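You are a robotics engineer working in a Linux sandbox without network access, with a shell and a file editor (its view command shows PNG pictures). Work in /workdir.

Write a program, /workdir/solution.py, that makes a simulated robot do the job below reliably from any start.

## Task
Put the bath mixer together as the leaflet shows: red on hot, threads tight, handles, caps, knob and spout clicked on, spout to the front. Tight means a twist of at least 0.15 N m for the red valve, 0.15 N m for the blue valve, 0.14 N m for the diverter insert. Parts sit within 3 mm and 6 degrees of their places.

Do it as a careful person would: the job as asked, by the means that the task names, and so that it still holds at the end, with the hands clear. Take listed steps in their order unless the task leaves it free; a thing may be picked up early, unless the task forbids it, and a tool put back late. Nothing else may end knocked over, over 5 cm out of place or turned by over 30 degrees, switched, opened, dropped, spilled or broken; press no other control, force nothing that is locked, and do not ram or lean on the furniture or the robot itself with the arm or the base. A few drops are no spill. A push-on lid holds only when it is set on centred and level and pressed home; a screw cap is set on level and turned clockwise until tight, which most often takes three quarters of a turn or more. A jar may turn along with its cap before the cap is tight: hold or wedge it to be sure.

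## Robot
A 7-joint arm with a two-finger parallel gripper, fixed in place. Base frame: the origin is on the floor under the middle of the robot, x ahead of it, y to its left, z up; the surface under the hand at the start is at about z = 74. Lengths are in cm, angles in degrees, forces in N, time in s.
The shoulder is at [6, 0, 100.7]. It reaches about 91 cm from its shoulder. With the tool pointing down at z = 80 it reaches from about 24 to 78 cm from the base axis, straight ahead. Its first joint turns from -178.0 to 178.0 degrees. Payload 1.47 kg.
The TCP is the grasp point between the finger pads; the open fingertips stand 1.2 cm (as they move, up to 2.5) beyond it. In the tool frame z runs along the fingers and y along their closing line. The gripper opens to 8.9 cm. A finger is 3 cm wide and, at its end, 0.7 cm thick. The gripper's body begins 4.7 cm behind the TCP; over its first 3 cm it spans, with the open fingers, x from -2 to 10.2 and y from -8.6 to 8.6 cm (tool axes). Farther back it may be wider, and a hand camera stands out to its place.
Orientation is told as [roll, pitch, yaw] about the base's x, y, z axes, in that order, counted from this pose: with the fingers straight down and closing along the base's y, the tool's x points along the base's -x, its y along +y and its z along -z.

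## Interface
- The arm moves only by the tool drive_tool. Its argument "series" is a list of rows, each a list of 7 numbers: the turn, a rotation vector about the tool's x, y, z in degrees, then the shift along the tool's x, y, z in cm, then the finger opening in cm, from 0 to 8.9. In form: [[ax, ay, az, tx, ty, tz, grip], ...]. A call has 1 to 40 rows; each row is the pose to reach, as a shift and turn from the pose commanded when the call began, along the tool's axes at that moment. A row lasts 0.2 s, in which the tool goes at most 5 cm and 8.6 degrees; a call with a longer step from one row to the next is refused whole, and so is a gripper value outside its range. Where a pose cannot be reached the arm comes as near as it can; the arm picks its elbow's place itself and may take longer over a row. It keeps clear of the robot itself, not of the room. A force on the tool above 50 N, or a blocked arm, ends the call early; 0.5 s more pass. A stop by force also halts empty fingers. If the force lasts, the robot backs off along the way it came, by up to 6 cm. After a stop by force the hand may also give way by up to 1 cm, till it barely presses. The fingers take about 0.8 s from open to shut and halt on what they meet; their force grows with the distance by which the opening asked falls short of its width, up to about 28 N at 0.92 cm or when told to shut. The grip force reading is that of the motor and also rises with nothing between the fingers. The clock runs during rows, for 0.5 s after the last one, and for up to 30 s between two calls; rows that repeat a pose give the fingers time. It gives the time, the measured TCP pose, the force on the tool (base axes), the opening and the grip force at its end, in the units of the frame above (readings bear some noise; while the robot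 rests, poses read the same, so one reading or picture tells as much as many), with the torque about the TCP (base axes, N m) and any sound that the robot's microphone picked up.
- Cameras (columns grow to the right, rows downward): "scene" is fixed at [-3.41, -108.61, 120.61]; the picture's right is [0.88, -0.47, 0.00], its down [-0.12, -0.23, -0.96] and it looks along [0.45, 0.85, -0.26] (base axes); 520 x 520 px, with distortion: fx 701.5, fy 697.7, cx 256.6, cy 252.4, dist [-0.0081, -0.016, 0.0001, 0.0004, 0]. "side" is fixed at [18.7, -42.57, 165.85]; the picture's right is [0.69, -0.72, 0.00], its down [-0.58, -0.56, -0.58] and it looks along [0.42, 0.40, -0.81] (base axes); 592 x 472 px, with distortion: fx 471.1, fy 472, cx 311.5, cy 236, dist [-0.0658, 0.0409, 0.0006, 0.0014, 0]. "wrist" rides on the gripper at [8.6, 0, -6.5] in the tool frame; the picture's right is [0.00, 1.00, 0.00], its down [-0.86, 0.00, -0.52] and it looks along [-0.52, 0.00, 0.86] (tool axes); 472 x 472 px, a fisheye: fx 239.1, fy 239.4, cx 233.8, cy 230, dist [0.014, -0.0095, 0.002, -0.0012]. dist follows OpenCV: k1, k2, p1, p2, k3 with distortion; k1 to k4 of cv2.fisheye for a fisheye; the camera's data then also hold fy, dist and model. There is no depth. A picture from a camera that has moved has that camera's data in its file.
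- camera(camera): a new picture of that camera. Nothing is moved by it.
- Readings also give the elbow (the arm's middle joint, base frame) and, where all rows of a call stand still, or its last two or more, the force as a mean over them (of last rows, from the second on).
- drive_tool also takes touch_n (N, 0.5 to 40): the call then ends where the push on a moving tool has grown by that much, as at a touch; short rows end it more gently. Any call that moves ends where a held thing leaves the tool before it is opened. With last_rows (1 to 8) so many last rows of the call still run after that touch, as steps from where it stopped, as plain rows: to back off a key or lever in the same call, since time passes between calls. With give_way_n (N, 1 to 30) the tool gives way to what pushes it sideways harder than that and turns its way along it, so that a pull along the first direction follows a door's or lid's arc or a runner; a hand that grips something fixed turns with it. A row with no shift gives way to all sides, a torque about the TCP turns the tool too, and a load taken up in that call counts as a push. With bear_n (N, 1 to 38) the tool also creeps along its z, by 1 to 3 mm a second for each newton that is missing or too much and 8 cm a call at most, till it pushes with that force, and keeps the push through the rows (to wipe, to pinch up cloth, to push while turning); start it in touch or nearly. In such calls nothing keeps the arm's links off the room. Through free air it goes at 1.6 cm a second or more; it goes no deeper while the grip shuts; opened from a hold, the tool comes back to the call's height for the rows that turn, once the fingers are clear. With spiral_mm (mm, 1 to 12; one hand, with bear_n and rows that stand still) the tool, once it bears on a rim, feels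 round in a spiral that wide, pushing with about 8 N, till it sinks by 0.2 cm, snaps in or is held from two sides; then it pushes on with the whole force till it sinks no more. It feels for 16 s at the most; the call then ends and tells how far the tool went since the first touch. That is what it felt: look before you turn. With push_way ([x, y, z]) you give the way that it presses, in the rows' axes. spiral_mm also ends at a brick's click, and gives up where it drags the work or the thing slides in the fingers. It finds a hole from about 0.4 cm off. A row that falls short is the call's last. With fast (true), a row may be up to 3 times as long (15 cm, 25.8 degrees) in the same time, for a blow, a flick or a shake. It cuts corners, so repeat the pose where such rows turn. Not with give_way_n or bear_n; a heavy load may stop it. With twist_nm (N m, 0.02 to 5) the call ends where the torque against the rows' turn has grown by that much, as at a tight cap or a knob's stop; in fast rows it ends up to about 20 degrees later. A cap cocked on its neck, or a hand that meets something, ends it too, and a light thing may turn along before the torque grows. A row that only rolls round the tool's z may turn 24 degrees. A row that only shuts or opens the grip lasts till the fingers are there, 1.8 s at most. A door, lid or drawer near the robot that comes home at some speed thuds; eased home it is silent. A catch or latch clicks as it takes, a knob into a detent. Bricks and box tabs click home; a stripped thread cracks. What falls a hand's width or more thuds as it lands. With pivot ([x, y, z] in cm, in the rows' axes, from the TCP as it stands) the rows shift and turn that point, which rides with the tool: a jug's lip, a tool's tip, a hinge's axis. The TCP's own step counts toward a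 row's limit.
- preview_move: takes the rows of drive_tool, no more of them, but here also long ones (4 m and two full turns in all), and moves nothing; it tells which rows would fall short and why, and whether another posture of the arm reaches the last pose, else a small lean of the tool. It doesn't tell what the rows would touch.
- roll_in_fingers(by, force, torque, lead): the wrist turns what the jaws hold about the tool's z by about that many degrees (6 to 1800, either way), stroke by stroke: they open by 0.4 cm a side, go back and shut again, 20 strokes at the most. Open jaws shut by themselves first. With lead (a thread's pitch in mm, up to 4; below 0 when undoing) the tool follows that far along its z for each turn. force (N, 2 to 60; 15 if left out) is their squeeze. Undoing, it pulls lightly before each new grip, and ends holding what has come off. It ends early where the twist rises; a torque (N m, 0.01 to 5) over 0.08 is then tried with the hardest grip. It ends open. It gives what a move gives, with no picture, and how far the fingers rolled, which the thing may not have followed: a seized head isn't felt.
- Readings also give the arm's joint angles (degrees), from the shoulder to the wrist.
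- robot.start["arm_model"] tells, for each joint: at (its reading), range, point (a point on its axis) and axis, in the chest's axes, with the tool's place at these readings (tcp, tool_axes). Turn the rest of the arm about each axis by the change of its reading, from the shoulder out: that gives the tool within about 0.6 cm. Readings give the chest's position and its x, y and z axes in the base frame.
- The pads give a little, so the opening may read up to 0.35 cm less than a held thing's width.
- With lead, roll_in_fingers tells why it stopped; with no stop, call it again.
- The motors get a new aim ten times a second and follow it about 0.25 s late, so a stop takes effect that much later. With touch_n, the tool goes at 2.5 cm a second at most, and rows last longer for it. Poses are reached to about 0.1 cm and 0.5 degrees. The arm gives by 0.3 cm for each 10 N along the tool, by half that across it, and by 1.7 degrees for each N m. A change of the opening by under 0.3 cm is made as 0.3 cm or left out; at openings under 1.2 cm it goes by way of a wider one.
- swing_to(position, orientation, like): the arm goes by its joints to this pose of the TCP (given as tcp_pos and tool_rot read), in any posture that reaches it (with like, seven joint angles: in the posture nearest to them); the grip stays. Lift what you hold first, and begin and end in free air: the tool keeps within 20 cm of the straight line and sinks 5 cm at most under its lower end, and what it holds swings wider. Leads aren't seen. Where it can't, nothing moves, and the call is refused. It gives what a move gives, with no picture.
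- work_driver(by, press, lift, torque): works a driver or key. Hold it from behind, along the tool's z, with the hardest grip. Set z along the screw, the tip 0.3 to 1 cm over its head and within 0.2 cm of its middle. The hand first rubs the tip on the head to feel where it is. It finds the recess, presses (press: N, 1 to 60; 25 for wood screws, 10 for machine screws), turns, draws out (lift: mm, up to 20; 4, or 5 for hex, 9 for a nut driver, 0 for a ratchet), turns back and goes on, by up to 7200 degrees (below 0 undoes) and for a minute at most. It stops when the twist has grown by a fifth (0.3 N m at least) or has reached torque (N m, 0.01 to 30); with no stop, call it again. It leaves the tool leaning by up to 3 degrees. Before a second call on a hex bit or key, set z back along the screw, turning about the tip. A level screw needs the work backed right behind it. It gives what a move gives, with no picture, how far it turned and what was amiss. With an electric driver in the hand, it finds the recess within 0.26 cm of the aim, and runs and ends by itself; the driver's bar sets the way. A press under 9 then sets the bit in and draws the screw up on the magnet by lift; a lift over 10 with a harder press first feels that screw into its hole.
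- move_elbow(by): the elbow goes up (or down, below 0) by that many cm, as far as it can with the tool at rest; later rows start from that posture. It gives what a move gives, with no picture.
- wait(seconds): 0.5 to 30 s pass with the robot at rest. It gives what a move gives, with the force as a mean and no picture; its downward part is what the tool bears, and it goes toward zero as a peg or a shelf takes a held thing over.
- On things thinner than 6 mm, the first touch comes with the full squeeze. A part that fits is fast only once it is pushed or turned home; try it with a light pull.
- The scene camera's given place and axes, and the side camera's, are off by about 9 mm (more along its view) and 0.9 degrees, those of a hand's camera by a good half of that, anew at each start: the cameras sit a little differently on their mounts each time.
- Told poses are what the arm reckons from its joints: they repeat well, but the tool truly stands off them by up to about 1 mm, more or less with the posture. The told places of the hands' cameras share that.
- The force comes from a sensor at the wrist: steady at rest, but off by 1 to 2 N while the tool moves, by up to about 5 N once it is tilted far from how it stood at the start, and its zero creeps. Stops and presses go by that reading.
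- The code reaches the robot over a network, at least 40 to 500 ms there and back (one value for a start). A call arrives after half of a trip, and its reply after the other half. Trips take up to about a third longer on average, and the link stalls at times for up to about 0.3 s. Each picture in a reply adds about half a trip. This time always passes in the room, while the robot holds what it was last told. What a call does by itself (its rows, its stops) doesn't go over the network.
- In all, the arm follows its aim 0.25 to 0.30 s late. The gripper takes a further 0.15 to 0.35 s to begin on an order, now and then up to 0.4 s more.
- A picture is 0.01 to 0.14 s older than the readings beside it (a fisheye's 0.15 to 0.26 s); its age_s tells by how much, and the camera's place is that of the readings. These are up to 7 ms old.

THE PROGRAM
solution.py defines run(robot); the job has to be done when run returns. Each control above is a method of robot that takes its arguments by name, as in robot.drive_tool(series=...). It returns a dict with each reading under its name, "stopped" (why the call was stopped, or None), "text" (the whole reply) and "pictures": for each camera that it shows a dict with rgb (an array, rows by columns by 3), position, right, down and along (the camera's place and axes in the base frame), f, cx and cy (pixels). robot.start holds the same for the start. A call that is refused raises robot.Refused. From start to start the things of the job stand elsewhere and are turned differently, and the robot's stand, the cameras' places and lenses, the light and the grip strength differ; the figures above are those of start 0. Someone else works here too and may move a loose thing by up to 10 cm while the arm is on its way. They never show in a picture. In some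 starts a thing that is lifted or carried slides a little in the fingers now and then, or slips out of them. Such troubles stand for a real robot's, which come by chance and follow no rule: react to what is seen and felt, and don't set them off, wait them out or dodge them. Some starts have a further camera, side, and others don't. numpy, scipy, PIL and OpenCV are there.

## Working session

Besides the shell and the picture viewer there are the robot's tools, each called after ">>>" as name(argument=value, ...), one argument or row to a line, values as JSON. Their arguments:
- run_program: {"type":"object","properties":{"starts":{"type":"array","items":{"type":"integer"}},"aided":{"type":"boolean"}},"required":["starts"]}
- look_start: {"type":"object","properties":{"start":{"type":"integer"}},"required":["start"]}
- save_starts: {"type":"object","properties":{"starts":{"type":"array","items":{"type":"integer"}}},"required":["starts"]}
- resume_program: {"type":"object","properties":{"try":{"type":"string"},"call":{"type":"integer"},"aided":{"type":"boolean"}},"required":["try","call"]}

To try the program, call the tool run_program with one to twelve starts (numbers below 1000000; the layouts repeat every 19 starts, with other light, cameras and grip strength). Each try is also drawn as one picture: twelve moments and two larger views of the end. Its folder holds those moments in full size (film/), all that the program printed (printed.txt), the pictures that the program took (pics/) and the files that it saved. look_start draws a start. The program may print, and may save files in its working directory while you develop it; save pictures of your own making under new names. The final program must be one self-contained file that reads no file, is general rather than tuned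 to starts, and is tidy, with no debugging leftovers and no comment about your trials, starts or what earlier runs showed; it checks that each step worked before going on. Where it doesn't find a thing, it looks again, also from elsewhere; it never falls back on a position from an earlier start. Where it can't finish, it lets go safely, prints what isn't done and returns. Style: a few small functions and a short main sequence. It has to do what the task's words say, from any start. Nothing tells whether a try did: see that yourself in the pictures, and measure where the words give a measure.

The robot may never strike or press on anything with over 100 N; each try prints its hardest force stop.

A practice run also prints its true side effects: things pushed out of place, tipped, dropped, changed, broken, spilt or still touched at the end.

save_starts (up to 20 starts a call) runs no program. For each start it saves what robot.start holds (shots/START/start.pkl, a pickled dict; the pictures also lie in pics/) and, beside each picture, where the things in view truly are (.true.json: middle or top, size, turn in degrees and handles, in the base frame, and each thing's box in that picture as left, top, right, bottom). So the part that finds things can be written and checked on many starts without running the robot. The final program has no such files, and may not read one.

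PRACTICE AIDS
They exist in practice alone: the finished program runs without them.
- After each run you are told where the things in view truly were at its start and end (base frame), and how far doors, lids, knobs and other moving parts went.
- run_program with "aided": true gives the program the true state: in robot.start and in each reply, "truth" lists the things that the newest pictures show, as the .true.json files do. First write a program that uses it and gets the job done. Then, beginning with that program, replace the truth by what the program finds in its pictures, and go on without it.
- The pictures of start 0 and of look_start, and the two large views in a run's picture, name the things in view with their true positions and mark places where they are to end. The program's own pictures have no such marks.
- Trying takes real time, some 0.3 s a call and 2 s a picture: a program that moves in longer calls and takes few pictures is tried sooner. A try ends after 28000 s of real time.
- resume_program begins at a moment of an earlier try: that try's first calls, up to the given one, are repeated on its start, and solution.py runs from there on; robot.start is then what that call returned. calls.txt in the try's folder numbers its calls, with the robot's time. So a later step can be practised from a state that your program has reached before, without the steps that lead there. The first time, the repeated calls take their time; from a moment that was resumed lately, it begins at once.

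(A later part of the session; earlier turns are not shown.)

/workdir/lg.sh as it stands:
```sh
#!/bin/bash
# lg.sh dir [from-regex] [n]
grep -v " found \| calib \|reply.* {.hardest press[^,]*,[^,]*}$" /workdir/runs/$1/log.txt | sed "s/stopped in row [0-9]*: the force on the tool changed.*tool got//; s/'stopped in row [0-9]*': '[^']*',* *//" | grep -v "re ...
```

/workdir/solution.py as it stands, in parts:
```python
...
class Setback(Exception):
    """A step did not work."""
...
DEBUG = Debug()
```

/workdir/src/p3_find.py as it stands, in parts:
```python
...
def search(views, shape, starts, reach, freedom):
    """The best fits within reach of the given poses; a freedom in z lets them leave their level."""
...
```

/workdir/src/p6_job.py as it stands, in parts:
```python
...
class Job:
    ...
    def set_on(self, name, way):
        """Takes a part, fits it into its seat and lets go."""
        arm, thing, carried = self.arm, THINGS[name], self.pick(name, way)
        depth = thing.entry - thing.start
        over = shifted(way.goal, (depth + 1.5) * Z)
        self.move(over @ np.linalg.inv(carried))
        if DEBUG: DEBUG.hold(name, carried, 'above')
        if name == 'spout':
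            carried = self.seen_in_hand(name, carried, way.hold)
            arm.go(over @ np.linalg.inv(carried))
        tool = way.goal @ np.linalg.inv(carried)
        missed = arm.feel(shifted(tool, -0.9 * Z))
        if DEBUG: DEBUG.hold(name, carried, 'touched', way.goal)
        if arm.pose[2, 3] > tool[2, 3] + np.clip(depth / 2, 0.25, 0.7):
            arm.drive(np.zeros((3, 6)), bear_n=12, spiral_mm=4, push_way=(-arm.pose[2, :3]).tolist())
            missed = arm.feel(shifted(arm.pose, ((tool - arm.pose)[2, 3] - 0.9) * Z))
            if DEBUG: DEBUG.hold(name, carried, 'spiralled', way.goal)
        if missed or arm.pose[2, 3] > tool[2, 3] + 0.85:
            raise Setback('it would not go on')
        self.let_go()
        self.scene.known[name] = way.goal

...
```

>>> run_program(
  starts=[90,91,92,93,94,95,99,104],
  aided=true,
)

```text
start 90: the program ran to its end; ended at 1181 s after 519 calls; force stops 0; side effects: none; picture: runs/038_start90/film.png
truly, at the start (base frame, cm): chrome shroud middle [40.6, 10.8, 75.1], turned 7.0 degrees; chrome shroud middle [49.8, 18.4, 75.1], turned 178.0 degrees; spout ring middle [63.1, 50.9, 74.5], turned 125.0 degrees; red valve middle [76.9, 13.4, 75.2], turned -175.0 degrees; blue valve middle [46.3, 2.8, 75.2], turned 79.0 degrees; red cross handle middle [49.7, -17.6, 75.3], turned -56.0 degrees; blue cross handle middle [72.7, -21.9, 75.3], turned -66.0 degrees; red index cap middle [53.3, 5.0, 74.8], turned 32.0 degrees; blue index cap middle [50.3, -4.1, 74.8], turned -140.0 degrees; diverter insert middle [68.9, 38.1, 75.2], turned 119.0 degrees; diverter knob middle [49.0, 40.7, 75.2], turned 64.0 degrees; swan spout middle [66.6, -10.0, 80.5], turned -85.0 degrees
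truly, at the end (base frame, cm): chrome shroud middle [61.9, 16.5, 83.9], turned 23.0 degrees; chrome shroud middle [62.0, 1.6, 83.9], turned 148.0 degrees; spout ring middle [62.0, 9.0, 82.3], turned -147.0 degrees; red valve middle [62.0, 16.5, 83.9], turned -163.0 degrees; blue valve middle [62.0, 1.5, 83.9], turned -134.0 degrees; red cross handle middle [62.0, 16.5, 86.5], turned 0.0 degrees; blue cross handle middle [62.0, 1.5, 86.5], turned 1.0 degrees; red index cap middle [62.0, 16.5, 88.2], turned -117.0 degrees; blue index cap middle [62.0, 1.5, 88.2], turned 160.0 degrees; diverter insert middle [66.6, 9.0, 83.6], turned -177.0 degrees; diverter knob middle [66.6, 9.0, 85.6], turned 80.0 degrees; swan spout middle [58.0, 9.1, 86.5], turned -91.0 degrees; valve holder middle [59.0, 29.0, 75.2], turned -90.0 degrees; spout holder middle [66.6, -10.0, 76.9], turned -85.0 degrees; leaflet middle [93.2, 10.5, 87.3], turned -88.0 degrees
The mixer is put together.

start 91: the program ran to its end; ended at 1034 s after 505 calls; force stops 0; side effects: none; picture: runs/038_start91/film.png
truly, at the start (base frame, cm): chrome shroud middle [39.5, 23.1, 75.1], turned -56.0 degrees; chrome shroud middle [52.0, 8.6, 75.1], turned -21.0 degrees; spout ring middle [40.7, 13.5, 74.5], turned -8.0 degrees; red valve middle [52.6, 17.3, 75.2], turned -11.0 degrees; blue valve middle [47.3, 31.0, 75.2], turned -155.0 degrees; red cross handle middle [53.3, -27.7, 75.3], turned -62.0 degrees; blue cross handle middle [67.7, -27.2, 75.3], turned -59.0 degrees; red index cap middle [51.1, 2.8, 74.8], turned -66.0 degrees; blue index cap middle [41.3, -2.5, 74.8], turned -105.0 degrees; diverter insert middle [44.6, 6.8, 75.2], turned -53.0 degrees; diverter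 knob middle [53.7, 45.9, 75.2], turned -73.0 degrees; swan spout middle [61.6, -14.1, 80.5], turned -90.0 degrees; valve holder middle [59.0, 24.0, 75.2], turned -90.0 degrees
truly, at the end (base frame, cm): chrome shroud middle [62.0, -3.5, 83.9], turned -56.0 degrees; chrome shroud middle [62.0, 11.5, 83.9], turned -52.0 degrees; spout ring middle [62.0, 4.1, 82.3], turned 36.0 degrees; red valve middle [62.0, 11.5, 83.9], turned -153.0 degrees; blue valve middle [62.0, -3.5, 83.9], turned -164.0 degrees; red cross handle middle [62.0, 11.5, 86.5], turned 90.0 degrees; blue cross handle middle [62.0, -3.5, 86.5], turned -89.0 degrees; red index cap middle [62.0, 11.5, 88.1], turned -142.0 degrees; blue index cap middle [62.0, -3.5, 88.1], turned -102.0 degrees; diverter insert middle [66.6, 4.0, 83.6], turned -178.0 degrees; diverter knob middle [66.6, 4.0, 85.6], turned -75.0 degrees; swan spout middle [58.0, 4.0, 86.5], turned -90.0 degrees; spout holder middle [61.8, -14.1, 76.9], turned -90.0 degrees; valve holder middle [59.0, 24.0, 75.2], turned -90.0 degrees; leaflet middle [87.9, -7.4, 87.3], turned -84.0 degrees
red valve: it is not where it was seen
The mixer is put together.

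start 92: the program ran to its end; ended at 1035 s after 469 calls; force stops 0; side effects: none; picture: runs/038_start92/film.png
truly, at the start (base frame, cm): chrome shroud middle [76.2, 21.4, 75.1], turned -116.0 degrees; chrome shroud middle [51.2, 14.9, 75.1], turned 0.0 degrees; spout ring middle [32.2, 17.3, 74.5], turned 109.0 degrees; red valve middle [41.4, 10.4, 75.2], turned -7.0 degrees; blue valve middle [43.4, 40.0, 75.2], turned -39.0 degrees; red cross handle middle [44.3, -11.3, 75.3], turned -108.0 degrees; blue cross handle middle [69.4, -26.8, 75.3], turned -109.0 degrees; red index cap middle [48.9, 5.4, 74.8], turned -107.0 degrees; blue index cap middle [46.2, -1.2, 74.8], turned -3.0 degrees; diverter insert middle [72.1, 8.5, 75.2], turned 122.0 degrees; diverter knob middle [66.3, 58.7, 75.2], turned -30.0 degrees; swan spout middle [65.7, -10.5, 80.5], turned -71.0 degrees
truly, at the end (base frame, cm): chrome shroud middle [62.0, 1.6, 83.9], turned -163.0 degrees; chrome shroud middle [62.0, 16.6, 83.9], turned -30.0 degrees; spout ring middle [62.0, 9.1, 82.3], turned 152.0 degrees; red valve middle [62.0, 16.5, 83.9], turned -165.0 degrees; blue valve middle [62.0, 1.5, 83.9], turned -180.0 degrees; red cross handle middle [62.0, 16.5, 86.5], turned -90.0 degrees; blue cross handle middle [62.0, 1.5, 86.5], turned -91.0 degrees; red index cap middle [62.0, 16.5, 88.1], turned -137.0 degrees; blue index cap middle [62.0, 1.5, 88.2], turned -3.0 degrees; diverter insert middle [66.6, 9.0, 83.6], turned 179.0 degrees; diverter knob middle [66.6, 9.0, 85.6], turned -44.0 degrees; swan spout middle [58.0, 9.1, 86.5], turned -90.0 degrees; spout holder middle [65.8, -10.4, 76.9], turned -71.0 degrees; valve holder middle [59.0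, 29.0, 75.2], turned -90.0 degrees; leaflet middle [93.0, 9.3, 87.3], turned -85.0 degrees
The mixer is put together.

start 93: the program ran to its end; ended at 1314 s after 680 calls; force stops 0; side effects: none; picture: runs/038_start93/film.png
truly, at the start (base frame, cm): chrome shroud middle [44.6, 16.2, 75.1], turned -144.0 degrees; chrome shroud middle [55.0, 31.3, 75.1], turned 3.0 degrees; spout ring middle [81.0, 18.4, 74.5], turned -48.0 degrees; red valve middle [51.2, 4.1, 75.2], turned -9.0 degrees; blue valve middle [63.5, 28.3, 75.2], turned 150.0 degrees; red cross handle middle [52.6, -35.4, 75.3], turned -15.0 degrees; blue cross handle middle [67.3, -27.6, 75.3], turned -37.0 degrees; red index cap middle [50.5, -2.6, 74.8], turned -84.0 degrees; blue index cap middle [53.6, -13.7, 74.8], turned -92.0 degrees; diverter insert middle [71.8, -1.5, 75.2], turned 75.0 degrees; diverter knob middle [69.4, 28.8, 75.2], turned -88.0 degrees; swan spout middle [64.0, -18.5, 80.5], turned -89.0 degrees; valve holder middle [59.0, 19.0, 75.2], turned -90.0 degrees; spout holder middle [64.2, -18.5, 76.9], turned -89.0 degrees
truly, at the end (base frame, cm): chrome shroud middle [62.0, -8.5, 83.9], turned -159.0 degrees; chrome shroud middle [61.9, 6.5, 83.9], turned 4.0 degrees; spout ring middle [62.0, -1.0, 82.3], turned 162.0 degrees; red valve middle [62.0, 6.5, 83.9], turned -176.0 degrees; blue valve middle [62.0, -8.5, 83.9], turned 99.0 degrees; red cross handle middle [62.0, 6.5, 86.5], turned 1.0 degrees; blue cross handle middle [62.0, -8.5, 86.5], turned 0.0 degrees; red index cap middle [62.0, 6.5, 88.1], turned -126.0 degrees; blue index cap middle [62.0, -8.5, 88.1], turned 57.0 degrees; diverter insert middle [66.6, -1.0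, 83.6], turned -170.0 degrees; diverter knob middle [66.6, -1.0, 85.6], turned -86.0 degrees; swan spout middle [58.0, -1.0, 86.5], turned -90.0 degrees; spout holder middle [64.2, -18.5, 76.9], turned -89.0 degrees; valve holder middle [59.0, 19.0, 75.2], turned -90.0 degrees; leaflet middle [91.0, -10.3, 87.3], turned -74.0 degrees
blue valve: it is not where it was seen
blue valve: its thread did not come tight
The mixer is put together.

start 94: the program ran to its end; ended at 978 s after 470 calls; force stops 0; side effects: none; picture: runs/038_start94/film.png
truly, at the start (base frame, cm): chrome shroud middle [46.4, 12.2, 75.1], turned -149.0 degrees; chrome shroud middle [65.5, 36.8, 75.1], turned -113.0 degrees; spout ring middle [77.8, 8.7, 74.5], turned 147.0 degrees; red valve middle [44.4, 33.2, 75.2], turned -127.0 degrees; blue valve middle [38.4, 13.6, 75.2], turned -16.0 degrees; red cross handle middle [47.5, -20.3, 75.3], turned -116.0 degrees; blue cross handle middle [69.8, -19.7, 75.3], turned 9.0 degrees; red index cap middle [53.3, 12.6, 74.8], turned -101.0 degrees; blue index cap middle [48.6, -2.8, 74.8], turned -121.0 degrees; diverter insert middle [45.0, 45.2, 75.2], turned -11.0 degrees; diverter knob middle [56.3, 36.4, 75.2], turned 123.0 degrees; swan spout middle [58.3, -9.7, 80.5], turned -88.0 degrees; valve holder middle [59.0, 29.0, 75.2], turned -90.0 degrees
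truly, at the end (base frame, cm): chrome shroud middle [62.0, 16.6, 83.9], turned -134.0 degrees; chrome shroud middle [61.9, 1.6, 83.9], turned -158.0 degrees; spout ring middle [62.0, 9.1, 82.3], turned 148.0 degrees; red valve middle [62.0, 16.5, 83.9], turned -164.0 degrees; blue valve middle [62.0, 1.5, 83.9], turned -176.0 degrees; red cross handle middle [62.0, 16.5, 86.5], turned -89.0 degrees; blue cross handle middle [62.0, 1.5, 86.5], turned 0.0 degrees; red index cap middle [62.0, 16.5, 88.1], turned 110.0 degrees; blue index cap middle [62.0, 1.5, 88.1], turned -122.0 degrees; diverter insert middle [66.6, 9.0, 83.6], turned 172.0 degrees; diverter knob middle [66.6, 9.0, 85.6], turned 137.0 degrees; swan spout middle [58.0, 9.0, 86.5], turned -90.0 degrees; spout holder middle [58.4, -9.7, 76.9], turned -88.0 degrees; valve holder middle [59.0, 29.0, 75.2], turned -90.0 degrees; leaflet middle [93.7, 20.3, 87.3], turned -91.0 degrees
The mixer is put together.

start 95: the program ran to its end; ended at 1219 s after 496 calls; force stops 0; side effects: none; picture: runs/038_start95/film.png
truly, at the start (base frame, cm): chrome shroud middle [73.5, 36.2, 75.1], turned 170.0 degrees; chrome shroud middle [65.9, 29.4, 75.1], turned -47.0 degrees; spout ring middle [41.1, 30.5, 74.5], turned -169.0 degrees; red valve middle [48.6, 27.7, 75.2], turned 149.0 degrees; blue valve middle [46.9, -7.7, 75.2], turned -137.0 degrees; red cross handle middle [47.4, -33.0, 75.3], turned 48.0 degrees; blue cross handle middle [64.7, -34.5, 75.3], turned -135.0 degrees; red index cap middle [53.6, -4.8, 74.8], turned -36.0 degrees; blue index cap middle [54.7, -20.6, 74.8], turned -38.0 degrees; diverter insert middle [64.5, -14.7, 75.2], turned 154.0 degrees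; diverter knob middle [45.6, 37.8, 75.2], turned 153.0 degrees; swan spout middle [66.1, -23.4, 80.5], turned -103.0 degrees; spout holder middle [66.3, -23.5, 76.9], turned -103.0 degrees
truly, at the end (base frame, cm): chrome shroud middle [62.0, -8.5, 83.9], turned 140.0 degrees; chrome shroud middle [62.0, 6.5, 83.9], turned -47.0 degrees; spout ring middle [62.0, -1.1, 82.3], turned -123.0 degrees; red valve middle [62.0, 6.5, 83.9], turned 174.0 degrees; blue valve middle [62.0, -8.5, 83.9], turned -149.0 degrees; red cross handle middle [62.0, 6.5, 86.5], turned 90.0 degrees; blue cross handle middle [62.0, -8.5, 86.5], turned 180.0 degrees; red index cap middle [62.0, 6.5, 88.1], turned 173.0 degrees; blue index cap middle [62.0, -8.5, 88.1], turned -68.0 degrees; diverter insert middle [66.6, -1.0, 83.6], turned 150.0 degrees; diverter knob middle [66.6, -1.0, 85.6], turned 150.0 degrees; swan spout middle [58.0, -1.0, 86.5], turned -90.0 degrees; valve holder middle [59.0, 19.0, 75.2], turned -90.0 degrees; leaflet middle [88.5, 5.1, 87.3], turned -84.0 degrees; spout holder middle [66.2, -23.5, 76.9], turned -103.0 degrees
The mixer is put together.

start 99: the program ran to its end; ended at 1217 s after 611 calls; force stops 0; side effects: none; picture: runs/038_start99/film.png
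truly, at the start (base frame, cm): chrome shroud middle [73.6, 1.2, 75.1], turned 21.0 degrees; chrome shroud middle [72.2, 16.2, 75.1], turned 138.0 degrees; spout ring middle [41.6, -17.4, 74.5], turned -175.0 degrees; red valve middle [68.4, 38.1, 75.2], turned 96.0 degrees; blue valve middle [44.9, 4.8, 75.2], turned -44.0 degrees; red cross handle middle [48.9, -35.6, 75.3], turned 27.0 degrees; blue cross handle middle [63.0, -35.4, 75.3], turned -58.0 degrees; red index cap middle [51.5, -1.1, 74.8], turned -99.0 degrees; blue index cap middle [51.3, -9.1, 74.8], turned 88.0 degrees; diverter insert middle [54.0, -1.7, 75.4], turned -172.0 degrees; diverter knob middle [50.5, 24.8, 75.2], turned 2.0 degrees; swan spout middle [59.4, -13.2, 77.1], turned -114.0 degrees; valve holder middle [59.0, 19.0, 75.2], turned -90.0 degrees
truly, at the end (base frame, cm): chrome shroud middle [62.0, -8.4, 83.9], turned -54.0 degrees; chrome shroud middle [62.0, 6.5, 83.9], turned 123.0 degrees; spout ring middle [61.9, -1.0, 82.3], turned -130.0 degrees; red valve middle [62.0, 6.5, 83.9], turned 150.0 degrees; blue valve middle [62.0, -8.5, 83.9], turned -21.0 degrees; red cross handle middle [62.0, 6.5, 86.5], turned 179.0 degrees; blue cross handle middle [62.0, -8.5, 86.5], turned -90.0 degrees; red index cap middle [62.0, 6.5, 88.1], turned -172.0 degrees; blue index cap middle [62.0, -8.5, 88.1], turned 1.0 degrees; diverter insert middle [66.6, -1.0, 83.6], turned 169.0 degrees; diverter knob middle [66.6, -1.0, 85.6], turned -88.0 degrees; swan spout middle [58.0, -1.0, 86.5], turned -90.0 degrees; spout holder middle [59.0, -21.1, 76.9], turned -91.0 degrees; valve holder middle [59.0, 19.0, 75.2], turned -90.0 degrees; leaflet middle [90.7, -7.0, 87.3], turned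 -85.0 degrees
blue valve: it slipped out of the fingers
The mixer is put together.

start 104: the program ran to its end; ended at 1155 s after 572 calls; force stops 0; side effects: none; picture: runs/038_start104/film.png
truly, at the start (base frame, cm): chrome shroud middle [77.7, 27.0, 75.1], turned 25.0 degrees; chrome shroud middle [61.2, 38.6, 75.1], turned 38.0 degrees; spout ring middle [40.4, 18.0, 74.5], turned -45.0 degrees; red valve middle [77.8, 16.8, 75.2], turned -33.0 degrees; blue valve middle [41.4, 3.2, 75.2], turned 126.0 degrees; red cross handle middle [51.1, -35.9, 75.3], turned 168.0 degrees; blue cross handle middle [64.2, -30.1, 75.3], turned -65.0 degrees; red index cap middle [46.7, -6.8, 74.8], turned -105.0 degrees; blue index cap middle [52.0, -11.6, 74.8], turned -78.0 degrees; diverter insert middle [47.0, 2.5, 75.2], turned -118.0 degrees; diverter knob middle [51.8, 35.6, 75.2], turned -164.0 degrees; swan spout middle [59.5, -20.6, 78.5], turned 6.0 degrees; valve holder middle [59.0, 19.0, 75.2], turned -90.0 degrees
truly, at the end (base frame, cm): chrome shroud middle [62.0, -8.5, 83.9], turned 10.0 degrees; chrome shroud middle [61.9, 6.5, 83.9], turned 38.0 degrees; spout ring middle [62.1, -1.0, 82.3], turned 0.0 degrees; red valve middle [62.0, 6.5, 83.9], turned -176.0 degrees; blue valve middle [62.0, -8.5, 83.9], turned 162.0 degrees; red cross handle middle [62.0, 6.5, 86.5], turned 180.0 degrees; blue cross handle middle [62.0, -8.5, 86.5], turned -90.0 degrees; red index cap middle [62.0, 6.5, 88.1], turned -104.0 degrees; blue index cap middle [62.0, -8.5, 88.1], turned -138.0 degrees; diverter insert middle [66.6, -1.0, 83.6], turned 176.0 degrees; diverter knob middle [66.6, -1.0, 85.6], turned 72.0 degrees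; swan spout middle [58.0, -1.0, 86.5], turned -90.0 degrees; spout holder middle [59.0, -21.1, 76.9], turned -90.0 degrees; valve holder middle [59.0, 19.2, 75.2], turned -88.0 degrees; leaflet middle [87.6, -10.4, 87.3], turned -93.0 degrees
knob: it slipped out of the fingers
The mixer is put together.
```

```bash
cd /workdir; ./lg.sh 038_start93 "===== blue valve" 60 | grep -v "option\|guess" | cut -c1-190; for s in 90 92; do ./lg.sh 038_start$s "===== red cap" 24 | grep -v "spot\|gripped\|above\|plan" | cut -c1-150; echo; done; grep -h "fingers rolled" runs/03[478]_*/log.txt | sed 's/.*\] [0-9.]* //; s/, .hardest.*/}/' | sed "s/'fingers rolled': //; s/'strokes': //" | awk '{$NF=""; $(NF-1)=""; print}' | sed 's/[0-9]\.[0-9]*/N/g'| sort | uniq -c
```

```text
91/255 ===== blue valve
91/255 plan 7.42 [63.81 27.96 76.99] yaw -60 lean -15 roll 0 open 4.2 -> [60.4 -8.04 85.11] yaw -15 lean 75 roll 0
94/261 NEW PLACE blue valve [70.3, 22.7, 75.2] tilt 90
94/261 spot v21 0.03 moved [ 0.35 -0.46 0. ] e [ 6.13 -5.29 0. ] tilt 90 yaw -148.0
94/261 !!!! Setback('it is not where it was seen')
101/271 NEW PLACE blue valve [70.7, 22.3, 75.2] tilt 90
139/331 ===== blue valve
139/331 plan 10.78 [71.41 21.24 77.08] yaw 119 lean 22 roll -0 open 3.5 -> [60.8 -7.17 85.95] yaw 135 lean -67 roll 0
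142/338 spot v35 0.75 moved [0.06 0.05 0. ] e [-0.15 -0.08 0. ] tilt 90 yaw -151.0
145/341 spot v36 0.72 moved [-0.09 -0.03 0. ] e [-0.09 -0.07 0. ] tilt 90 yaw -151.0
147/343 gripped v37 o 2.76 e [-0.03 -0.08 -0. ] tilt 90 yaw -150.0 
153/353 above v38 o 2.44 e [ 0.21 -0.52 -0.08] tilt 2 yaw 155.0 
156/356 touched v39 o 2.44 e [ 0.24 -0.48 -0.13] tilt 2 yaw 155.0 from goal [ 0.02 -0.02 1.13]
157/374 reply [61.31, -7.39, 85.29] [-0.2, -0.2, 1.0] 2.4 stopped in row 3: it sank and bears again, or is held from two sides; {'the tool went since the first touch': [0.48, -0.22, -1.76]}
159/375 spiralled v40 o 2.4 e [ 0.18 -0.4 0.43] tilt 54 yaw 174.0 from goal [ 0.6 -0.55 -0.53]
168/392 reply [62.08, -8.49, 86.36] [-0.1, -0.4, -0.1] 0.0 the jaws are shut, and hold nothing {'fingers rolled': 0.0, 'strokes': 0}
169/394 reply [62.08, -8.49, 86.36] [0.0, -0.3, -0.1] 0.0 the jaws are shut, and hold nothing {'fingers rolled': 0.0, 'strokes': 0}
170/396 reply [62.08, -8.49, 86.36] [0.0, -0.4, -0.1] 0.0 the jaws are shut, and hold nothing {'fingers rolled': 0.0, 'strokes': 0}
171/398 reply [62.08, -8.49, 86.36] [-0.1, -0.3, -0.1] 0.0 the jaws are shut, and hold nothing {'fingers rolled': 0.0, 'strokes': 0}
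173/402 !!!! Setback('its thread did not come tight')
180/413 NEW PLACE blue valve [71.3, -17.9, 78.0] tilt 90
231/486 ===== blue valve
244/504 plan 8.07 [ 73.35 -19.45 80.09] yaw -51 lean 16 roll 15 open 2.4 -> [ 42.31 -33.31 77.34] yaw -45 lean 15 roll 0
248/514 spot v62 0.58 moved [-0.06 -0.04 0. ] e [-0.01 -0.01 0.06] tilt 90 yaw -141.0
251/518 spot v63 0.57 moved [-0.26 -0.08 0. ] e [ 0.12 -0.04 0.06] tilt 90 yaw -141.0
253/520 gripped v64 o 0.8 e [-0.02 -0.03 0.05] tilt 90 yaw -142.0 
264/537 NEW PLACE blue valve [46.1, -32.1, 75.2] tilt 90
273/549 plan 7.09 [ 46.44 -32.49 76.99] yaw -49 lean -15 roll 0 open 4.2 -> [60.4 -8.04 85.11] yaw -15 lean 75 roll 0
276/558 spot v69 0.65 moved [-0.09 0.01 0. ] e [0.03 0.08 0. ] tilt 90 yaw 41.0
279/561 spot v70 0.57 moved [0.04 0.02 0. ] e [-0.01 0.07 0. ] tilt 90 yaw 41.0
281/563 gripped v71 o 2.76 e [-0.05 -0. 0. ] tilt 90 yaw 40.0 
288/576 above v72 o 2.72 e [-0.13 -0.08 -0.01] tilt 1 yaw 101.0 
291/579 touched v73 o 2.72 e [-0.18 -0.09 0.04] tilt 0 yaw 99.0 from goal [ 0.07 0.08 -0.04]
300/659 reply [62.09, -8.43, 85.8] [-0.2, -0.7, -0.3] 3.8 {'fingers rolled': 1100.0, 'strokes': 7}
301/696 reply [62.02, -8.5, 85.62] [-0.3, -0.4, -0.1] 3.64 the twist at the wrist rose to the torque asked for {'fingers rolled': 309.0, 'strokes': 4}
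309/708 top 0.05 0
309/708 press [-0.4 -0.4 0.5] 0.05 0
311/710 true [([62.0, -8.5, 83.9], 99.0, 0)]
311/710 ===== insert
311/710 plan 6.66 [72.76 1.33 76.98] yaw 254 lean 7 roll 0 open 2.2 -> [41.48 26.54 76.98] yaw 30 lean 7 roll 0
315/719 spot v74 0.54 moved [-0.12 -0.06 0. ] e [-0.02 0.03 -0.05] tilt 90 yaw 75.0
318/723 spot v75 0.57 moved [0.01 0.01 0. ] e [-0.01 0.01 -0.05] tilt 90 yaw 75.0
320/725 gripped v76 o 1.28 e [ 0.02 0.01 -0.04] tilt 90 yaw 12.0 
332/745 NEW PLACE diverter insert [44.2, 27.3, 75.2] tilt 90
359/913 ===== red cap
377/945 touched v70 o 2.29 e [ 0.02 -0.03 0.06] tilt 1 yaw -119.0 from goal [-0.03 0.01 0.19]
382/954 reply [62.02, 16.6, 91.47] [-0.7, 0.4, 0.8] 0.0 {'heard': 'snap'}
383/956 top 0.1 1
387/963 press [-1.5 0.3 15.7] 0.09 1
389/965 true [([62.0, 16.5, 88.2], -117.0, 0)]
389/965 ===== blue cap
406/990 touched v75 o 2.29 e [-0.03 0.04 -0.03] tilt 0 yaw 160.0 from goal [ 0.01 -0.06 -0.02]
411/1000 reply [61.94, 1.64, 91.46] [0.4, 0.6, 1.7] 0.0 {'heard': 'snap'}
412/1001 top 0.09 1
416/1008 press [-1.5 0.8 15.5] 0.08 1
418/1010 true [([62.0, 1.5, 88.2], 160.0, 0)]
418/1010 ===== ring

301/780 ===== red cap
318/802 touched v57 o 2.28 e [-0.45 0.08 -0.01] tilt 0 yaw -137.0 from goal [ 0.06 -0.04 0.36]
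319/808 reply [62.02, 16.48, 90.53] [1.0, -0.3, 1.1] 2.28 stopped in row 3: it sank and bears again, or is held from two sides; {'the tool went since 
321/809 spiralled v58 o 2.28 e [-0.43 0.02 -0.04] tilt 0 yaw -137.0 from goal [ 0.45 -0.08 -0.11]
327/819 top -0.0 1
331/826 press [-0.6 -0.1 14.9] -0.01 1
333/828 true [([62.0, 16.5, 88.1], -137.0, 0)]
333/828 ===== blue cap
351/852 touched v63 o 2.28 e [ 0.02 -0.02 -0.13] tilt 0 yaw -3.0 from goal [-0.02 -0.04 0.08]
352/854 reply [61.93, 1.52, 90.65] [0.6, -0.1, 0.6] 3.25 {'heard': 'snap'}
357/862 top 0.13 1
361/869 press [-0.9 0.1 14.7] 0.12 1
363/870 true [([62.0, 1.5, 88.2], -3.0, 0)]
363/870 ===== ring

     63  
      4 the jaws are shut, and hold nothing  
     66 the twist at the wrist rose to the torque asked for  
      2 the twist at the wrist rose to the torque asked for {'hardest press of base, trunk or arm so far': '71 N',  
      2 {'hardest press of base, trunk or arm so far': '71 N',  
```

```bash
cd /workdir; cat > dev/shift.py <<'E'
import glob,re,sys,numpy as np
n=0
for d in sorted(sum([glob.glob('/workdir/runs/%s_*'%p) for p in sys.argv[1:]],[])):
    name=None; L=open(d+'/log.txt').read().split('\n')
    for i,l in enumerate(L):
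        if '=====' in l: name=l.split('===== ')[1]
        m=re.search(r'(gripped|above) v(\d+) o (\S+) true-est \[(.*?)\] tilt (\d+)',l)
        if m and m[1]=='gripped': o=float(m[3])
        if m and m[1]=='above':
            n+=1; e=np.array(m[4].split(),float); nxt=' '.join(L[i+1:i+6]); t=re.search(r'from goal \[(.*?)\]',nxt)
            if np.hypot(*e[:2])>.33 or abs(e[2])>.4 or int(m[5])>4 or abs(float(m[3])-o)>.12 or 'spiralled' in nxt: print(d[14:],name,'v'+m[2],o,m[3],e,'tilt',m[5],'touch',t and t[1].split()[2],'SPIRAL'*('spiralled' in nxt),'FAIL'*('!!!!' in ' '.join(L[i+1:i+12])))
print(n)
E
python3 dev/shift.py 024 031 034 037 038
```

```text
024_start41 red shroud v95 3.95 3.95 [ 0.01 -0.03 -0.16] tilt 1 touch 1.31 SPIRAL 
024_start41 blue handle v111 4.73 4.73 [-0.   -0.09 -0.04] tilt 5 touch 0.12  
024_start42 insert v56 2.44 2.44 [ 0.06  0.01 -0.05] tilt 1 touch 0.69 SPIRAL 
024_start42 blue handle v77 4.73 4.73 [-0.06  0.01  0.01] tilt 0 touch 1.09 SPIRAL 
024_start42 red cap v83 2.24 2.24 [0.13 0.02 0.01] tilt 0 touch 0.27 SPIRAL 
024_start42 spout v121 2.0 2.0 [-0.6  -1.19 -1.84] tilt 71 touch -0.65  
024_start42 spout v138 2.0 2.0 [-0.09 -0.04 -0.16] tilt 3 touch 1.66 SPIRAL FAIL
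024_start42 spout v167 2.0 2.0 [-0.03  0.03  0.5 ] tilt 1 touch 1.28 SPIRAL FAIL
024_start42 spout v191 2.0 2.0 [ 0.02  0.14 -0.35] tilt 1 touch 1.69 SPIRAL FAIL
024_start42 spout v215 2.0 2.0 [-0.05  0.16 -0.66] tilt 1 touch 1.75 SPIRAL FAIL
024_start42 spout v239 2.0 2.0 [-0.23 -0.02  0.39] tilt 5 touch -0.66  
024_start42 spout v256 2.0 2.0 [-0.07  0.05 -0.08] tilt 2 touch 1.45 SPIRAL 
024_start45 insert v29 2.48 2.48 [-0.05  0.03  0.  ] tilt 1 touch 0.44 SPIRAL 
024_start45 red handle v75 4.73 4.73 [-0.02  0.    0.06] tilt 0 touch 1.13 SPIRAL 
024_start45 spout v106 2.01 2.01 [-0.07  0.11 -0.06] tilt 1 touch 1.29 SPIRAL 
024_start46 red cap v61 2.28 2.28 [-0.38  0.01  0.01] tilt 0 touch 0.36 SPIRAL 
024_start47 knob v83 2.38 2.38 [-0.34  0.06 -0.06] tilt 1 touch 0.88 SPIRAL 
024_start47 spout v93 2.01 2.01 [ 0.28 -0.01  0.16] tilt 6 touch 0.37 SPIRAL 
024_start50 insert v29 2.48 2.48 [-0.01 -0.03  0.06] tilt 2 touch 0.52 SPIRAL 
024_start51 blue shroud v69 3.98 3.98 [-0.11  0.01 -0.36] tilt 2 touch 1.15 SPIRAL 
024_start51 red handle v75 4.72 4.68 [ 0.08 -0.01 -0.02] tilt 5 touch 1.41 SPIRAL 
024_start54 blue handle v62 4.72 4.72 [0.07 0.04 0.03] tilt 0 touch 1.21 SPIRAL 
024_start54 knob v83 2.36 2.36 [ 0.07  0.08 -0.02] tilt 0 touch 0.89 SPIRAL 
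024_start54 spout v89 2.0 2.0 [ 0.1   0.15 -0.  ] tilt 1 touch 1.45 SPIRAL 
031_start61 red handle v62 4.71 4.71 [0.06 0.03 0.05] tilt 0 touch 1.27 SPIRAL 
031_start61 spout v97 2.0 2.0 [-0.37 -0.03  0.47] tilt 1 touch 1.21 SPIRAL FAIL
031_start61 spout v134 2.0 2.0 [-0.3  -0.25  0.43] tilt 4 touch 1.17 SPIRAL FAIL
031_start61 spout v166 2.0 2.0 [-0.22  0.03  0.49] tilt 2 touch 1.17 SPIRAL FAIL
031_start61 spout v243 2.0 2.0 [ 0.31 -0.07  0.41] tilt 1 touch 1.2 SPIRAL FAIL
031_start64 red handle v44 4.74 4.74 [-0.    0.08  0.01] tilt 0 touch 1.29 SPIRAL 
031_start64 blue cap v60 2.29 2.29 [-0.35  0.03  0.01] tilt 1 touch 0.35 SPIRAL 
031_start64 spout v76 2.0 2.0 [ 0.35  0.17 -0.16] tilt 3 touch 0.49  
031_start65 red handle v44 4.72 4.72 [ 0.08 -0.01 -0.05] tilt 0 touch 1.16 SPIRAL 
031_start66 red handle v83 4.72 4.72 [ 0.02 -0.   -0.04] tilt 0 touch 1.3 SPIRAL 
031_start69 red shroud v50 4.09 4.09 [ 0.04 -0.02  0.01] tilt 0 touch 0.75 SPIRAL 
034_start84 blue shroud v46 3.96 3.96 [-0.19  0.03 -0.65] tilt 0 touch 0.61  
034_start84 red cap v68 2.28 2.28 [-0.6  -0.02 -0.04] tilt 0 touch 0.35 SPIRAL 
034_start84 spout v113 1.96 2.0 [-0.35  0.14 -0.51] tilt 4 touch 2.37 SPIRAL FAIL
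034_start85 red handle v44 4.72 4.72 [ 0.18  0.03 -0.  ] tilt 0 touch 1.31 SPIRAL 
034_start89 red handle v58 4.74 4.74 [0.24 0.11 0.03] tilt 0 touch 1.27 SPIRAL 
034_start89 blue handle v64 4.74 4.74 [ 0.15 -0.24 -0.02] tilt 1 touch 1.29 SPIRAL 
037_start78 red valve v40 2.76 2.76 [-0.01  0.04 -0.07] tilt 0 touch 0.83 SPIRAL 
037_start78 insert v51 2.49 2.49 [-0.03  0.12  0.02] tilt 0 touch 0.62 SPIRAL 
037_start78 red handle v67 4.71 4.71 [-0.13  0.17  0.03] tilt 0 touch 1.16 SPIRAL 
037_start78 ring v104 3.84 3.84 [-0.17  0.3  -0.06] tilt 0 touch 0.01  
037_start79 knob v117 2.32 2.32 [-0.37 -0.01 -0.03] tilt 0 touch 1.08 SPIRAL 
037_start81 blue handle v49 4.71 4.71 [ 0.02 -0.01  0.05] tilt 0 touch 1.21 SPIRAL 
037_start81 spout v75 1.95 2.01 [-0.18 -0.05 -0.27] tilt 2 touch 1.3 SPIRAL 
037_start82 red handle v44 4.72 4.72 [-0.1   0.01  0.03] tilt 0 touch 1.17 SPIRAL 
037_start82 knob v70 2.38 2.38 [-0.39  0.04 -0.02] tilt 0 touch 1.07 SPIRAL 
037_start86 red handle v58 4.73 4.73 [-0.09 -0.01  0.02] tilt 0 touch 1.39 SPIRAL 
037_start87 red handle v44 4.73 4.73 [ 0.07  0.07 -0.03] tilt 0 touch 1.27 SPIRAL 
037_start96 blue handle v70 4.74 4.74 [-0.06  0.06 -0.06] tilt 3 touch 1.26 SPIRAL 
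037_start96 spout v96 1.95 1.98 [-0.16  0.07 -0.4 ] tilt 3 touch 1.42 SPIRAL 
038_start90 blue handle v63 4.74 4.74 [0.04 0.02 0.06] tilt 1 touch 1.3 SPIRAL 
038_start91 blue handle v63 4.73 4.73 [0.2  0.03 0.06] tilt 0 touch 1.41 SPIRAL 
038_start91 red cap v69 2.23 2.23 [0.13 0.12 0.  ] tilt 0 touch 0.27 SPIRAL 
038_start92 red handle v44 4.73 4.73 [ 0.02  0.01 -0.05] tilt 0 touch 1.29 SPIRAL 
038_start92 blue handle v50 4.73 4.73 [0.04 0.14 0.05] tilt 0 touch 1.26 SPIRAL 
038_start92 red cap v56 2.28 2.28 [-0.43 -0.01  0.03] tilt 0 touch 0.36 SPIRAL 
038_start92 knob v72 2.36 2.36 [0.1  0.1  0.08] tilt 0 touch 0.77 SPIRAL 
038_start93 blue valve v38 2.76 2.44 [ 0.21 -0.52 -0.08] tilt 2 touch 1.13 SPIRAL FAIL
038_start93 red shroud v89 4.08 4.08 [-0.21 -0.02 -0.68] tilt 0 touch 0.66  
038_start93 red handle v99 4.72 4.72 [-0.01 -0.01  0.06] tilt 0 touch 1.28 SPIRAL 
038_start93 blue handle v105 4.72 4.72 [-0.04  0.05  0.02] tilt 0 touch 1.11 SPIRAL 
038_start94 red valve v19 2.77 2.77 [0.04 0.02 0.02] tilt 0 touch 0.67 SPIRAL 
038_start94 insert v30 2.48 2.45 [ 0.12  0.08 -0.03] tilt 2 touch 0.7 SPIRAL 
038_start94 blue handle v51 4.72 4.72 [0.06 0.03 0.03] tilt 0 touch 1.42 SPIRAL 
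038_start95 blue valve v24 2.76 2.76 [0.07 0.09 0.13] tilt 0 touch 0.56 SPIRAL 
038_start95 insert v37 2.45 2.45 [0.13 0.06 0.09] tilt 1 touch 0.6 SPIRAL 
038_start95 blue cap v68 2.27 2.27 [-0.56  0.14  0.06] tilt 1 touch 0.33 SPIRAL 
038_start99 insert v63 2.44 2.44 [ 0.09 -0.07 -0.08] tilt 2 touch 0.76 SPIRAL 
038_start99 blue handle v84 4.72 4.72 [ 0.03 -0.18 -0.05] tilt 1 touch 1.02 SPIRAL 
463
```

```bash
cd /workdir; grep -ho "'heard': '[^']*'" runs/03[478]_*/log.txt | sort | uniq -c; grep -h "reply" runs/03[78]_*/log.txt | grep -o "{.*" | grep -o "'[a-zA-Z ,]*':" | sort | uniq -c; cd src; python3 - <<'E'
def sub(f,a,b):
    s=open(f).read(); assert s.count(a)==1,(f,a,s.count(a)); open(f,'w').write(s.replace(a,b))
sub('p6_job.py','''        if name == 'spout':
            carried = self.seen_in_hand''','''        if abs(arm.opening - arm.held) > 0.2:
            raise Setback('it has turned in the fingers')
        if name == 'spout':
            carried = self.seen_in_hand''')
E
cat > final.sh <<'E'
#!/bin/bash
# final build: no debugging
cd /workdir/src
cat p[0-6]*.py | grep -v "^ *if DEBUG" > ../solution.py
python3 -m pyflakes ../solution.py; awk 'length>130{print FILENAME": "FNR": "length}' ../solution.py; grep -n DEBUG ../solution.py; wc -l ../solution.py
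E
chmod +x final.sh; ./final.sh; awk 'length>120' ../solution.py | wc -l; ls ../runs/038_start90 ../runs/038_start90/film | head -30 | tr '\n' ' '
```

```text
    132 'heard': 'snap'
      2 'heard': 'thud'
     98 'fingers rolled':
     98 'heard':
     98 'strokes':
     30 'the tool went since the first touch':
../solution.py: 500: 145
../solution.py: 612: 131
../solution.py: 628: 133
../solution.py: 988: 135
../solution.py: 1000: 133
../solution.py: 1001: 131
1431 ../solution.py
33
../runs/038_start90: calls.txt film film.png log.txt pics printed.txt solution.py trace.txt v000.pkl v001.pkl v002.pkl v003.pkl v004.pkl v005.pkl v006.pkl v007.pkl v008.pkl v009.pkl v010.pkl v011.pkl v012.pkl v013.pkl v014.pkl v015.pkl v016.pkl v017.pkl v018.pkl v019.pkl v020.pkl 
python3.13: No module named pyflakes
```

View /workdir/runs/038_start93/film.png

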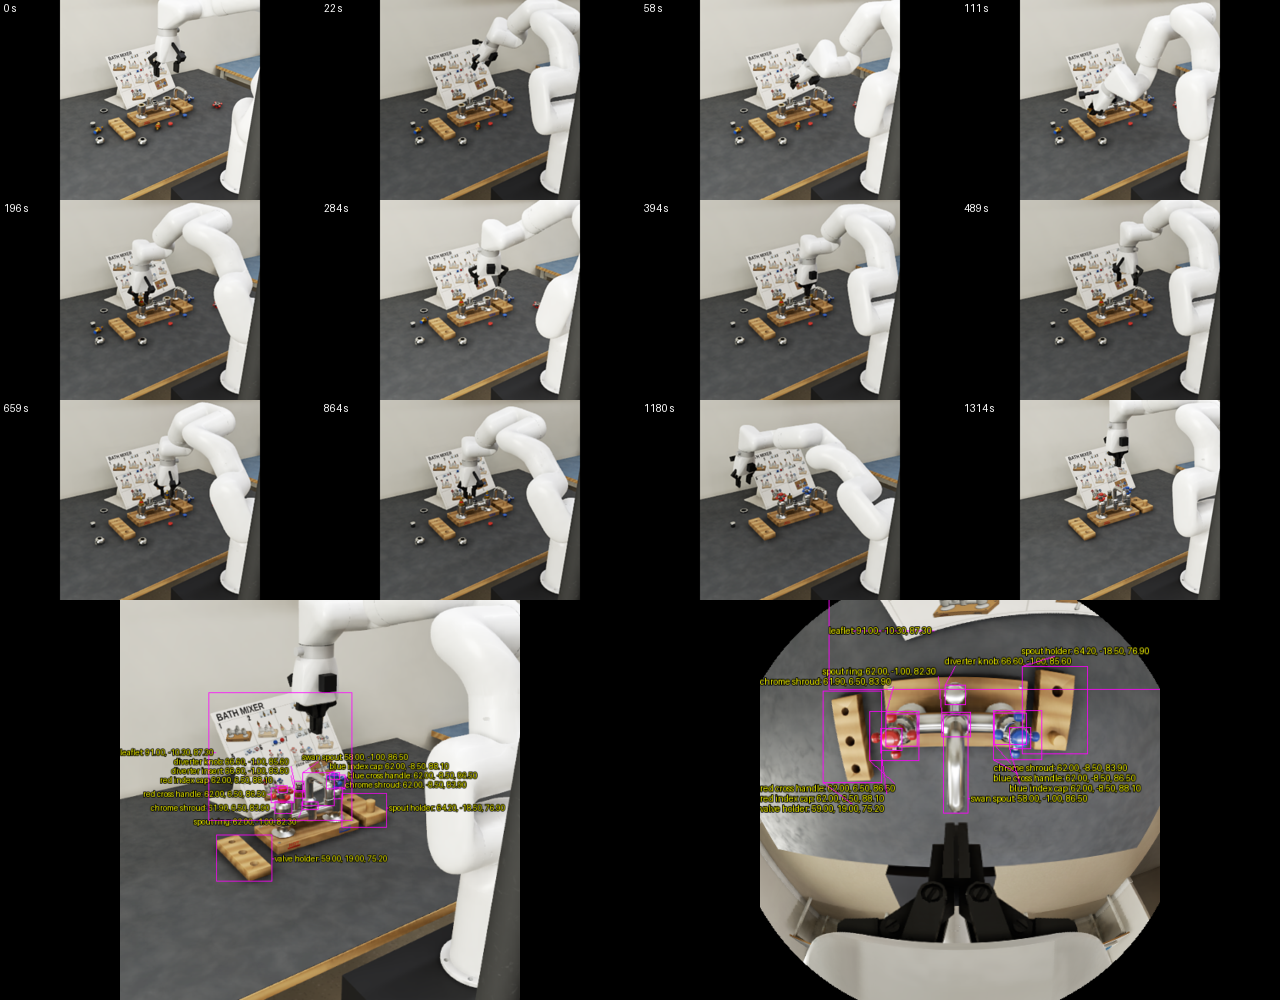

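```bash
cd /workdir/src; grep -v "^ *if DEBUG" -n p[0-6]*.py | awk -F: '{l=length($0)-length($1)-length($2)-2; if (l>120) print}'; cat > /workdir/dev/unused.py <<'E'
import ast,collections
t=ast.parse(open('/workdir/solution.py').read())
load=collections.Counter([n.id for n in ast.walk(t) if isinstance(n,ast.Name) and isinstance(n.ctx,ast.Load)]+[n.attr for n in ast.walk(t) if isinstance(n,ast.Attribute) and isinstance(n.ctx,ast.Load)])
for n in ast.walk(t):
    if isinstance(n,(ast.FunctionDef,ast.ClassDef)) and not load[n.name]: print('unused def',n.name)
    if isinstance(n,ast.alias) and not load[n.asname or n.name]: print('unused import',n.name)
    if isinstance(n,ast.Attribute) and isinstance(n.ctx,ast.Store) and not load[n.attr]: print('unused attr',n.attr)
    if isinstance(n,ast.AnnAssign) and not load[n.target.id]: print('unused field',n.target.id)
    if isinstance(n,ast.FunctionDef):
        L={m.id for m in ast.walk(n) if isinstance(m,ast.Name) and isinstance(m.ctx,ast.Load)}
        for v in {m.id for m in ast.walk(n) if isinstance(m,ast.Name) and isinstance(m.ctx,ast.Store)}|{a.arg for a in n.args.args}:
            if v not in L and v!='_': print('unused local',n.name,v)
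        if n.end_lineno-n.lineno>24: print('long',n.name,n.end_lineno-n.lineno)
for n in t.body:
    if isinstance(n,ast.Assign):
        for m in ast.walk(n.targets[0]):
            if isinstance(m,ast.Name) and not load[m.id]: print('unused const',m.id)
E
python3 /workdir/dev/unused.py
```

```text
p1_shapes.py:111:    foot = [(0, .1, BRASS), (.92, .1, BRASS), (.92, 1.85, CHROME), (1.68, 1.85, CHROME), (1.68, 2.8, CHROME), (.95, 3.3, CHROME)]
p1_shapes.py:122:    boss = [(1.9, 4, CHROME), (1.9, 7.6, CHROME), (1.3, 7.6, CHROME), (1.3, 8.75, CHROME), (1, 8.75, DARK), (1, 8, DARK)]
p1_shapes.py:178:                                   [band(.8, 4.7, 5.5), band(1.65, .4, 1.2)], 1.2, frame((0, y, 7)), 1.75, .8, 'thread'),
p1_shapes.py:183:            f'{name} shroud': Thing(shroud(), CHROME, 0, (0, 90, 130, 180), [band(4.1, .7, 1)], [], .3, frame((0, y, 8.8)), 4,
p1_shapes.py:202:    'insert': Thing(insert(), BRASS, 0, (90, 65, 124, 0), [band(2.5, 2.2, 2.45)], [band(.6, 3.2, 3.9), band(1.3, .2, .75)],
p1_shapes.py:205:    'knob': Thing(knob(), CHROME, 0, (0, 83, 180), [band(2.35, 1.75, 2.05)], [], .5, frame((4.6, 0, 10.4)), 1.25, .12, 'click'),
p1_shapes.py:208:STAND = np.array([((-.2, -21.5, 0), (18, 21.5, 30))])       # a box around the leaflet and what it leans on, in the sheet's axes
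p1_shapes.py:222:    fingers = [box for low, high in finger for box in ((low, high), ((low[0], -high[1], low[2]), (high[0], -low[1], high[2])))]
p1_shapes.py:223:    body = [((-2.4, -5.1, -7), (2.4, 5.1, -4.7)), ((-3.8, -5.1, -14.5), (3.8, 5.1, -7)), ((-5.9, -3, -12.5), (0, 3, -8)),
p3_find.py:5:SPACE = np.stack(np.meshgrid(np.arange(23, 95, .5), np.arange(-66, 66, .5), np.arange(.5, 13, .5) + TABLE, indexing='ij'), -1).astype(np.float32)
p3_find.py:41:    return FLOOR[peaks(blur(agreement(views, colour, FLOOR + height * Z) * cv2.erode(free, np.ones((3, 3))), radius * 2), count)]
p3_find.py:61:        if len(kept) < count and not any(apart(pose, other) < 0.8 and pose[:3, 2] @ other[:3, 2] > .9 for _, other in kept):
p3_find.py:102:        starts = [resting(shape, spot, spun(yaw)) for spot in hints(views, WOOD, 2.2, 4, 3, cloud) for yaw in (-6, 0, 6)]
p3_find.py:108:        starts = [known[holder] @ spun(yaw) @ HOLDER_SEAT for holder in {'spout holder'} & set(known) for yaw in (0, 180)]
p3_find.py:117:        found = search(views, shape, starts, 4 if thing.colour == WOOD else 1.6, [.5, .5, 0, 0, 0, 8 * (len(starts) > len(spots))])
p3_find.py:133:    return np.array([spun(yaw) @ spun(tilt, Y) @ spun(spin) for tilt, yaw in zip(tilts, yaws) for spin in range(0, repeat or 1, 18)])
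p4_arm.py:85:                self.note(self.robot.swing_to(position=pose[:3, 3].tolist(), orientation=told.tolist(), like=angles.tolist()))
p5_plan.py:36:    if joints is None or above is None or abs(joints - above).max() > 60 or not wrist_is_clear(arm.forward(joints)[1][4], cloud):
p5_plan.py:63:    corners = placed(axes, np.array([(x, y * (hold.width / 2 + 1.2), 0) for x in (-1.5, 1.5) for y in (-1, 1)]) - PAD[:, None])
p5_plan.py:103:        width, totals = hold.width, cost + extras + strain(goals @ grip) + sag(shape, hold, goals) + sag(shape, hold, pose)
p5_plan.py:141:    """Where the shut fingers begin to push a body out of a tight spot, and the shift that does it; None if none does."""
p5_plan.py:147:            for cost, shift in slides(body, cloud) for extra, hand in zip(strain(hands), hands) for aside in (0, -.7, .7)]
p5_plan.py:153:                awkwardness(arm, shifted(start, share * shift), 0, cloud if share else around) < np.inf for share in (0, 1, .66, .33)):
p5_plan.py:165:        tilts = [(0, usual), (25, now)] + [(3 + tilt / 15, tilt) for tilt in np.arange(15, 91, 7.5) if tilt < now - 30 and not usual]
p5_plan.py:166:        turns = [(cost, spun(tilt, Y) @ spun(spin)) for cost, tilt in tilts for spin in range(0, 360, 45 if thing.repeat else 180)]
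p5_plan.py:188:    """Takes the hand, and the boxes of its load, to the goal by the lowest way that clears the cloud and small parts."""
p6_job.py:64:            tools = [frame(point) @ pointing(outward(point) + yaw, lean + more) @ frame(-CAMERA - (distance + far) * SIGHT)
p6_job.py:97:        guesses = [fit(views, SHAPES[name], pose, LOOSE / 4) for pose in (last, self.known.pop(name, None)) if pose is not None]
p6_job.py:142:        return plan(self.arm, thing.shape, grips(thing, self.scene.known[name], thing.holds, thing.low), goals, cloud, around)
p6_job.py:239:            if self.effort(name, {**known, **{other: self.scene.seat(other) for other in STEPS[:STEPS.index(name)]}}) > 12:
p6_job.py:245:        near = sorted(set(STEPS) & set(known) - {name, *self.scene.fixed}, key=lambda other: apart(known[other], known[name]))
p6_job.py:249:        """Pushes a part that the fingers cannot get around to where there is more room, or clears away what hems it in."""
p6_job.py:307:        arm, thing, cloud, seat = self.arm, THINGS[name], self.scene.cloud(name), self.scene.seat(name, THINGS[name].start)
unused def run
unused def __init__
unused def __init__
unused def __init__
unused def __init__
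unused def __init__
```

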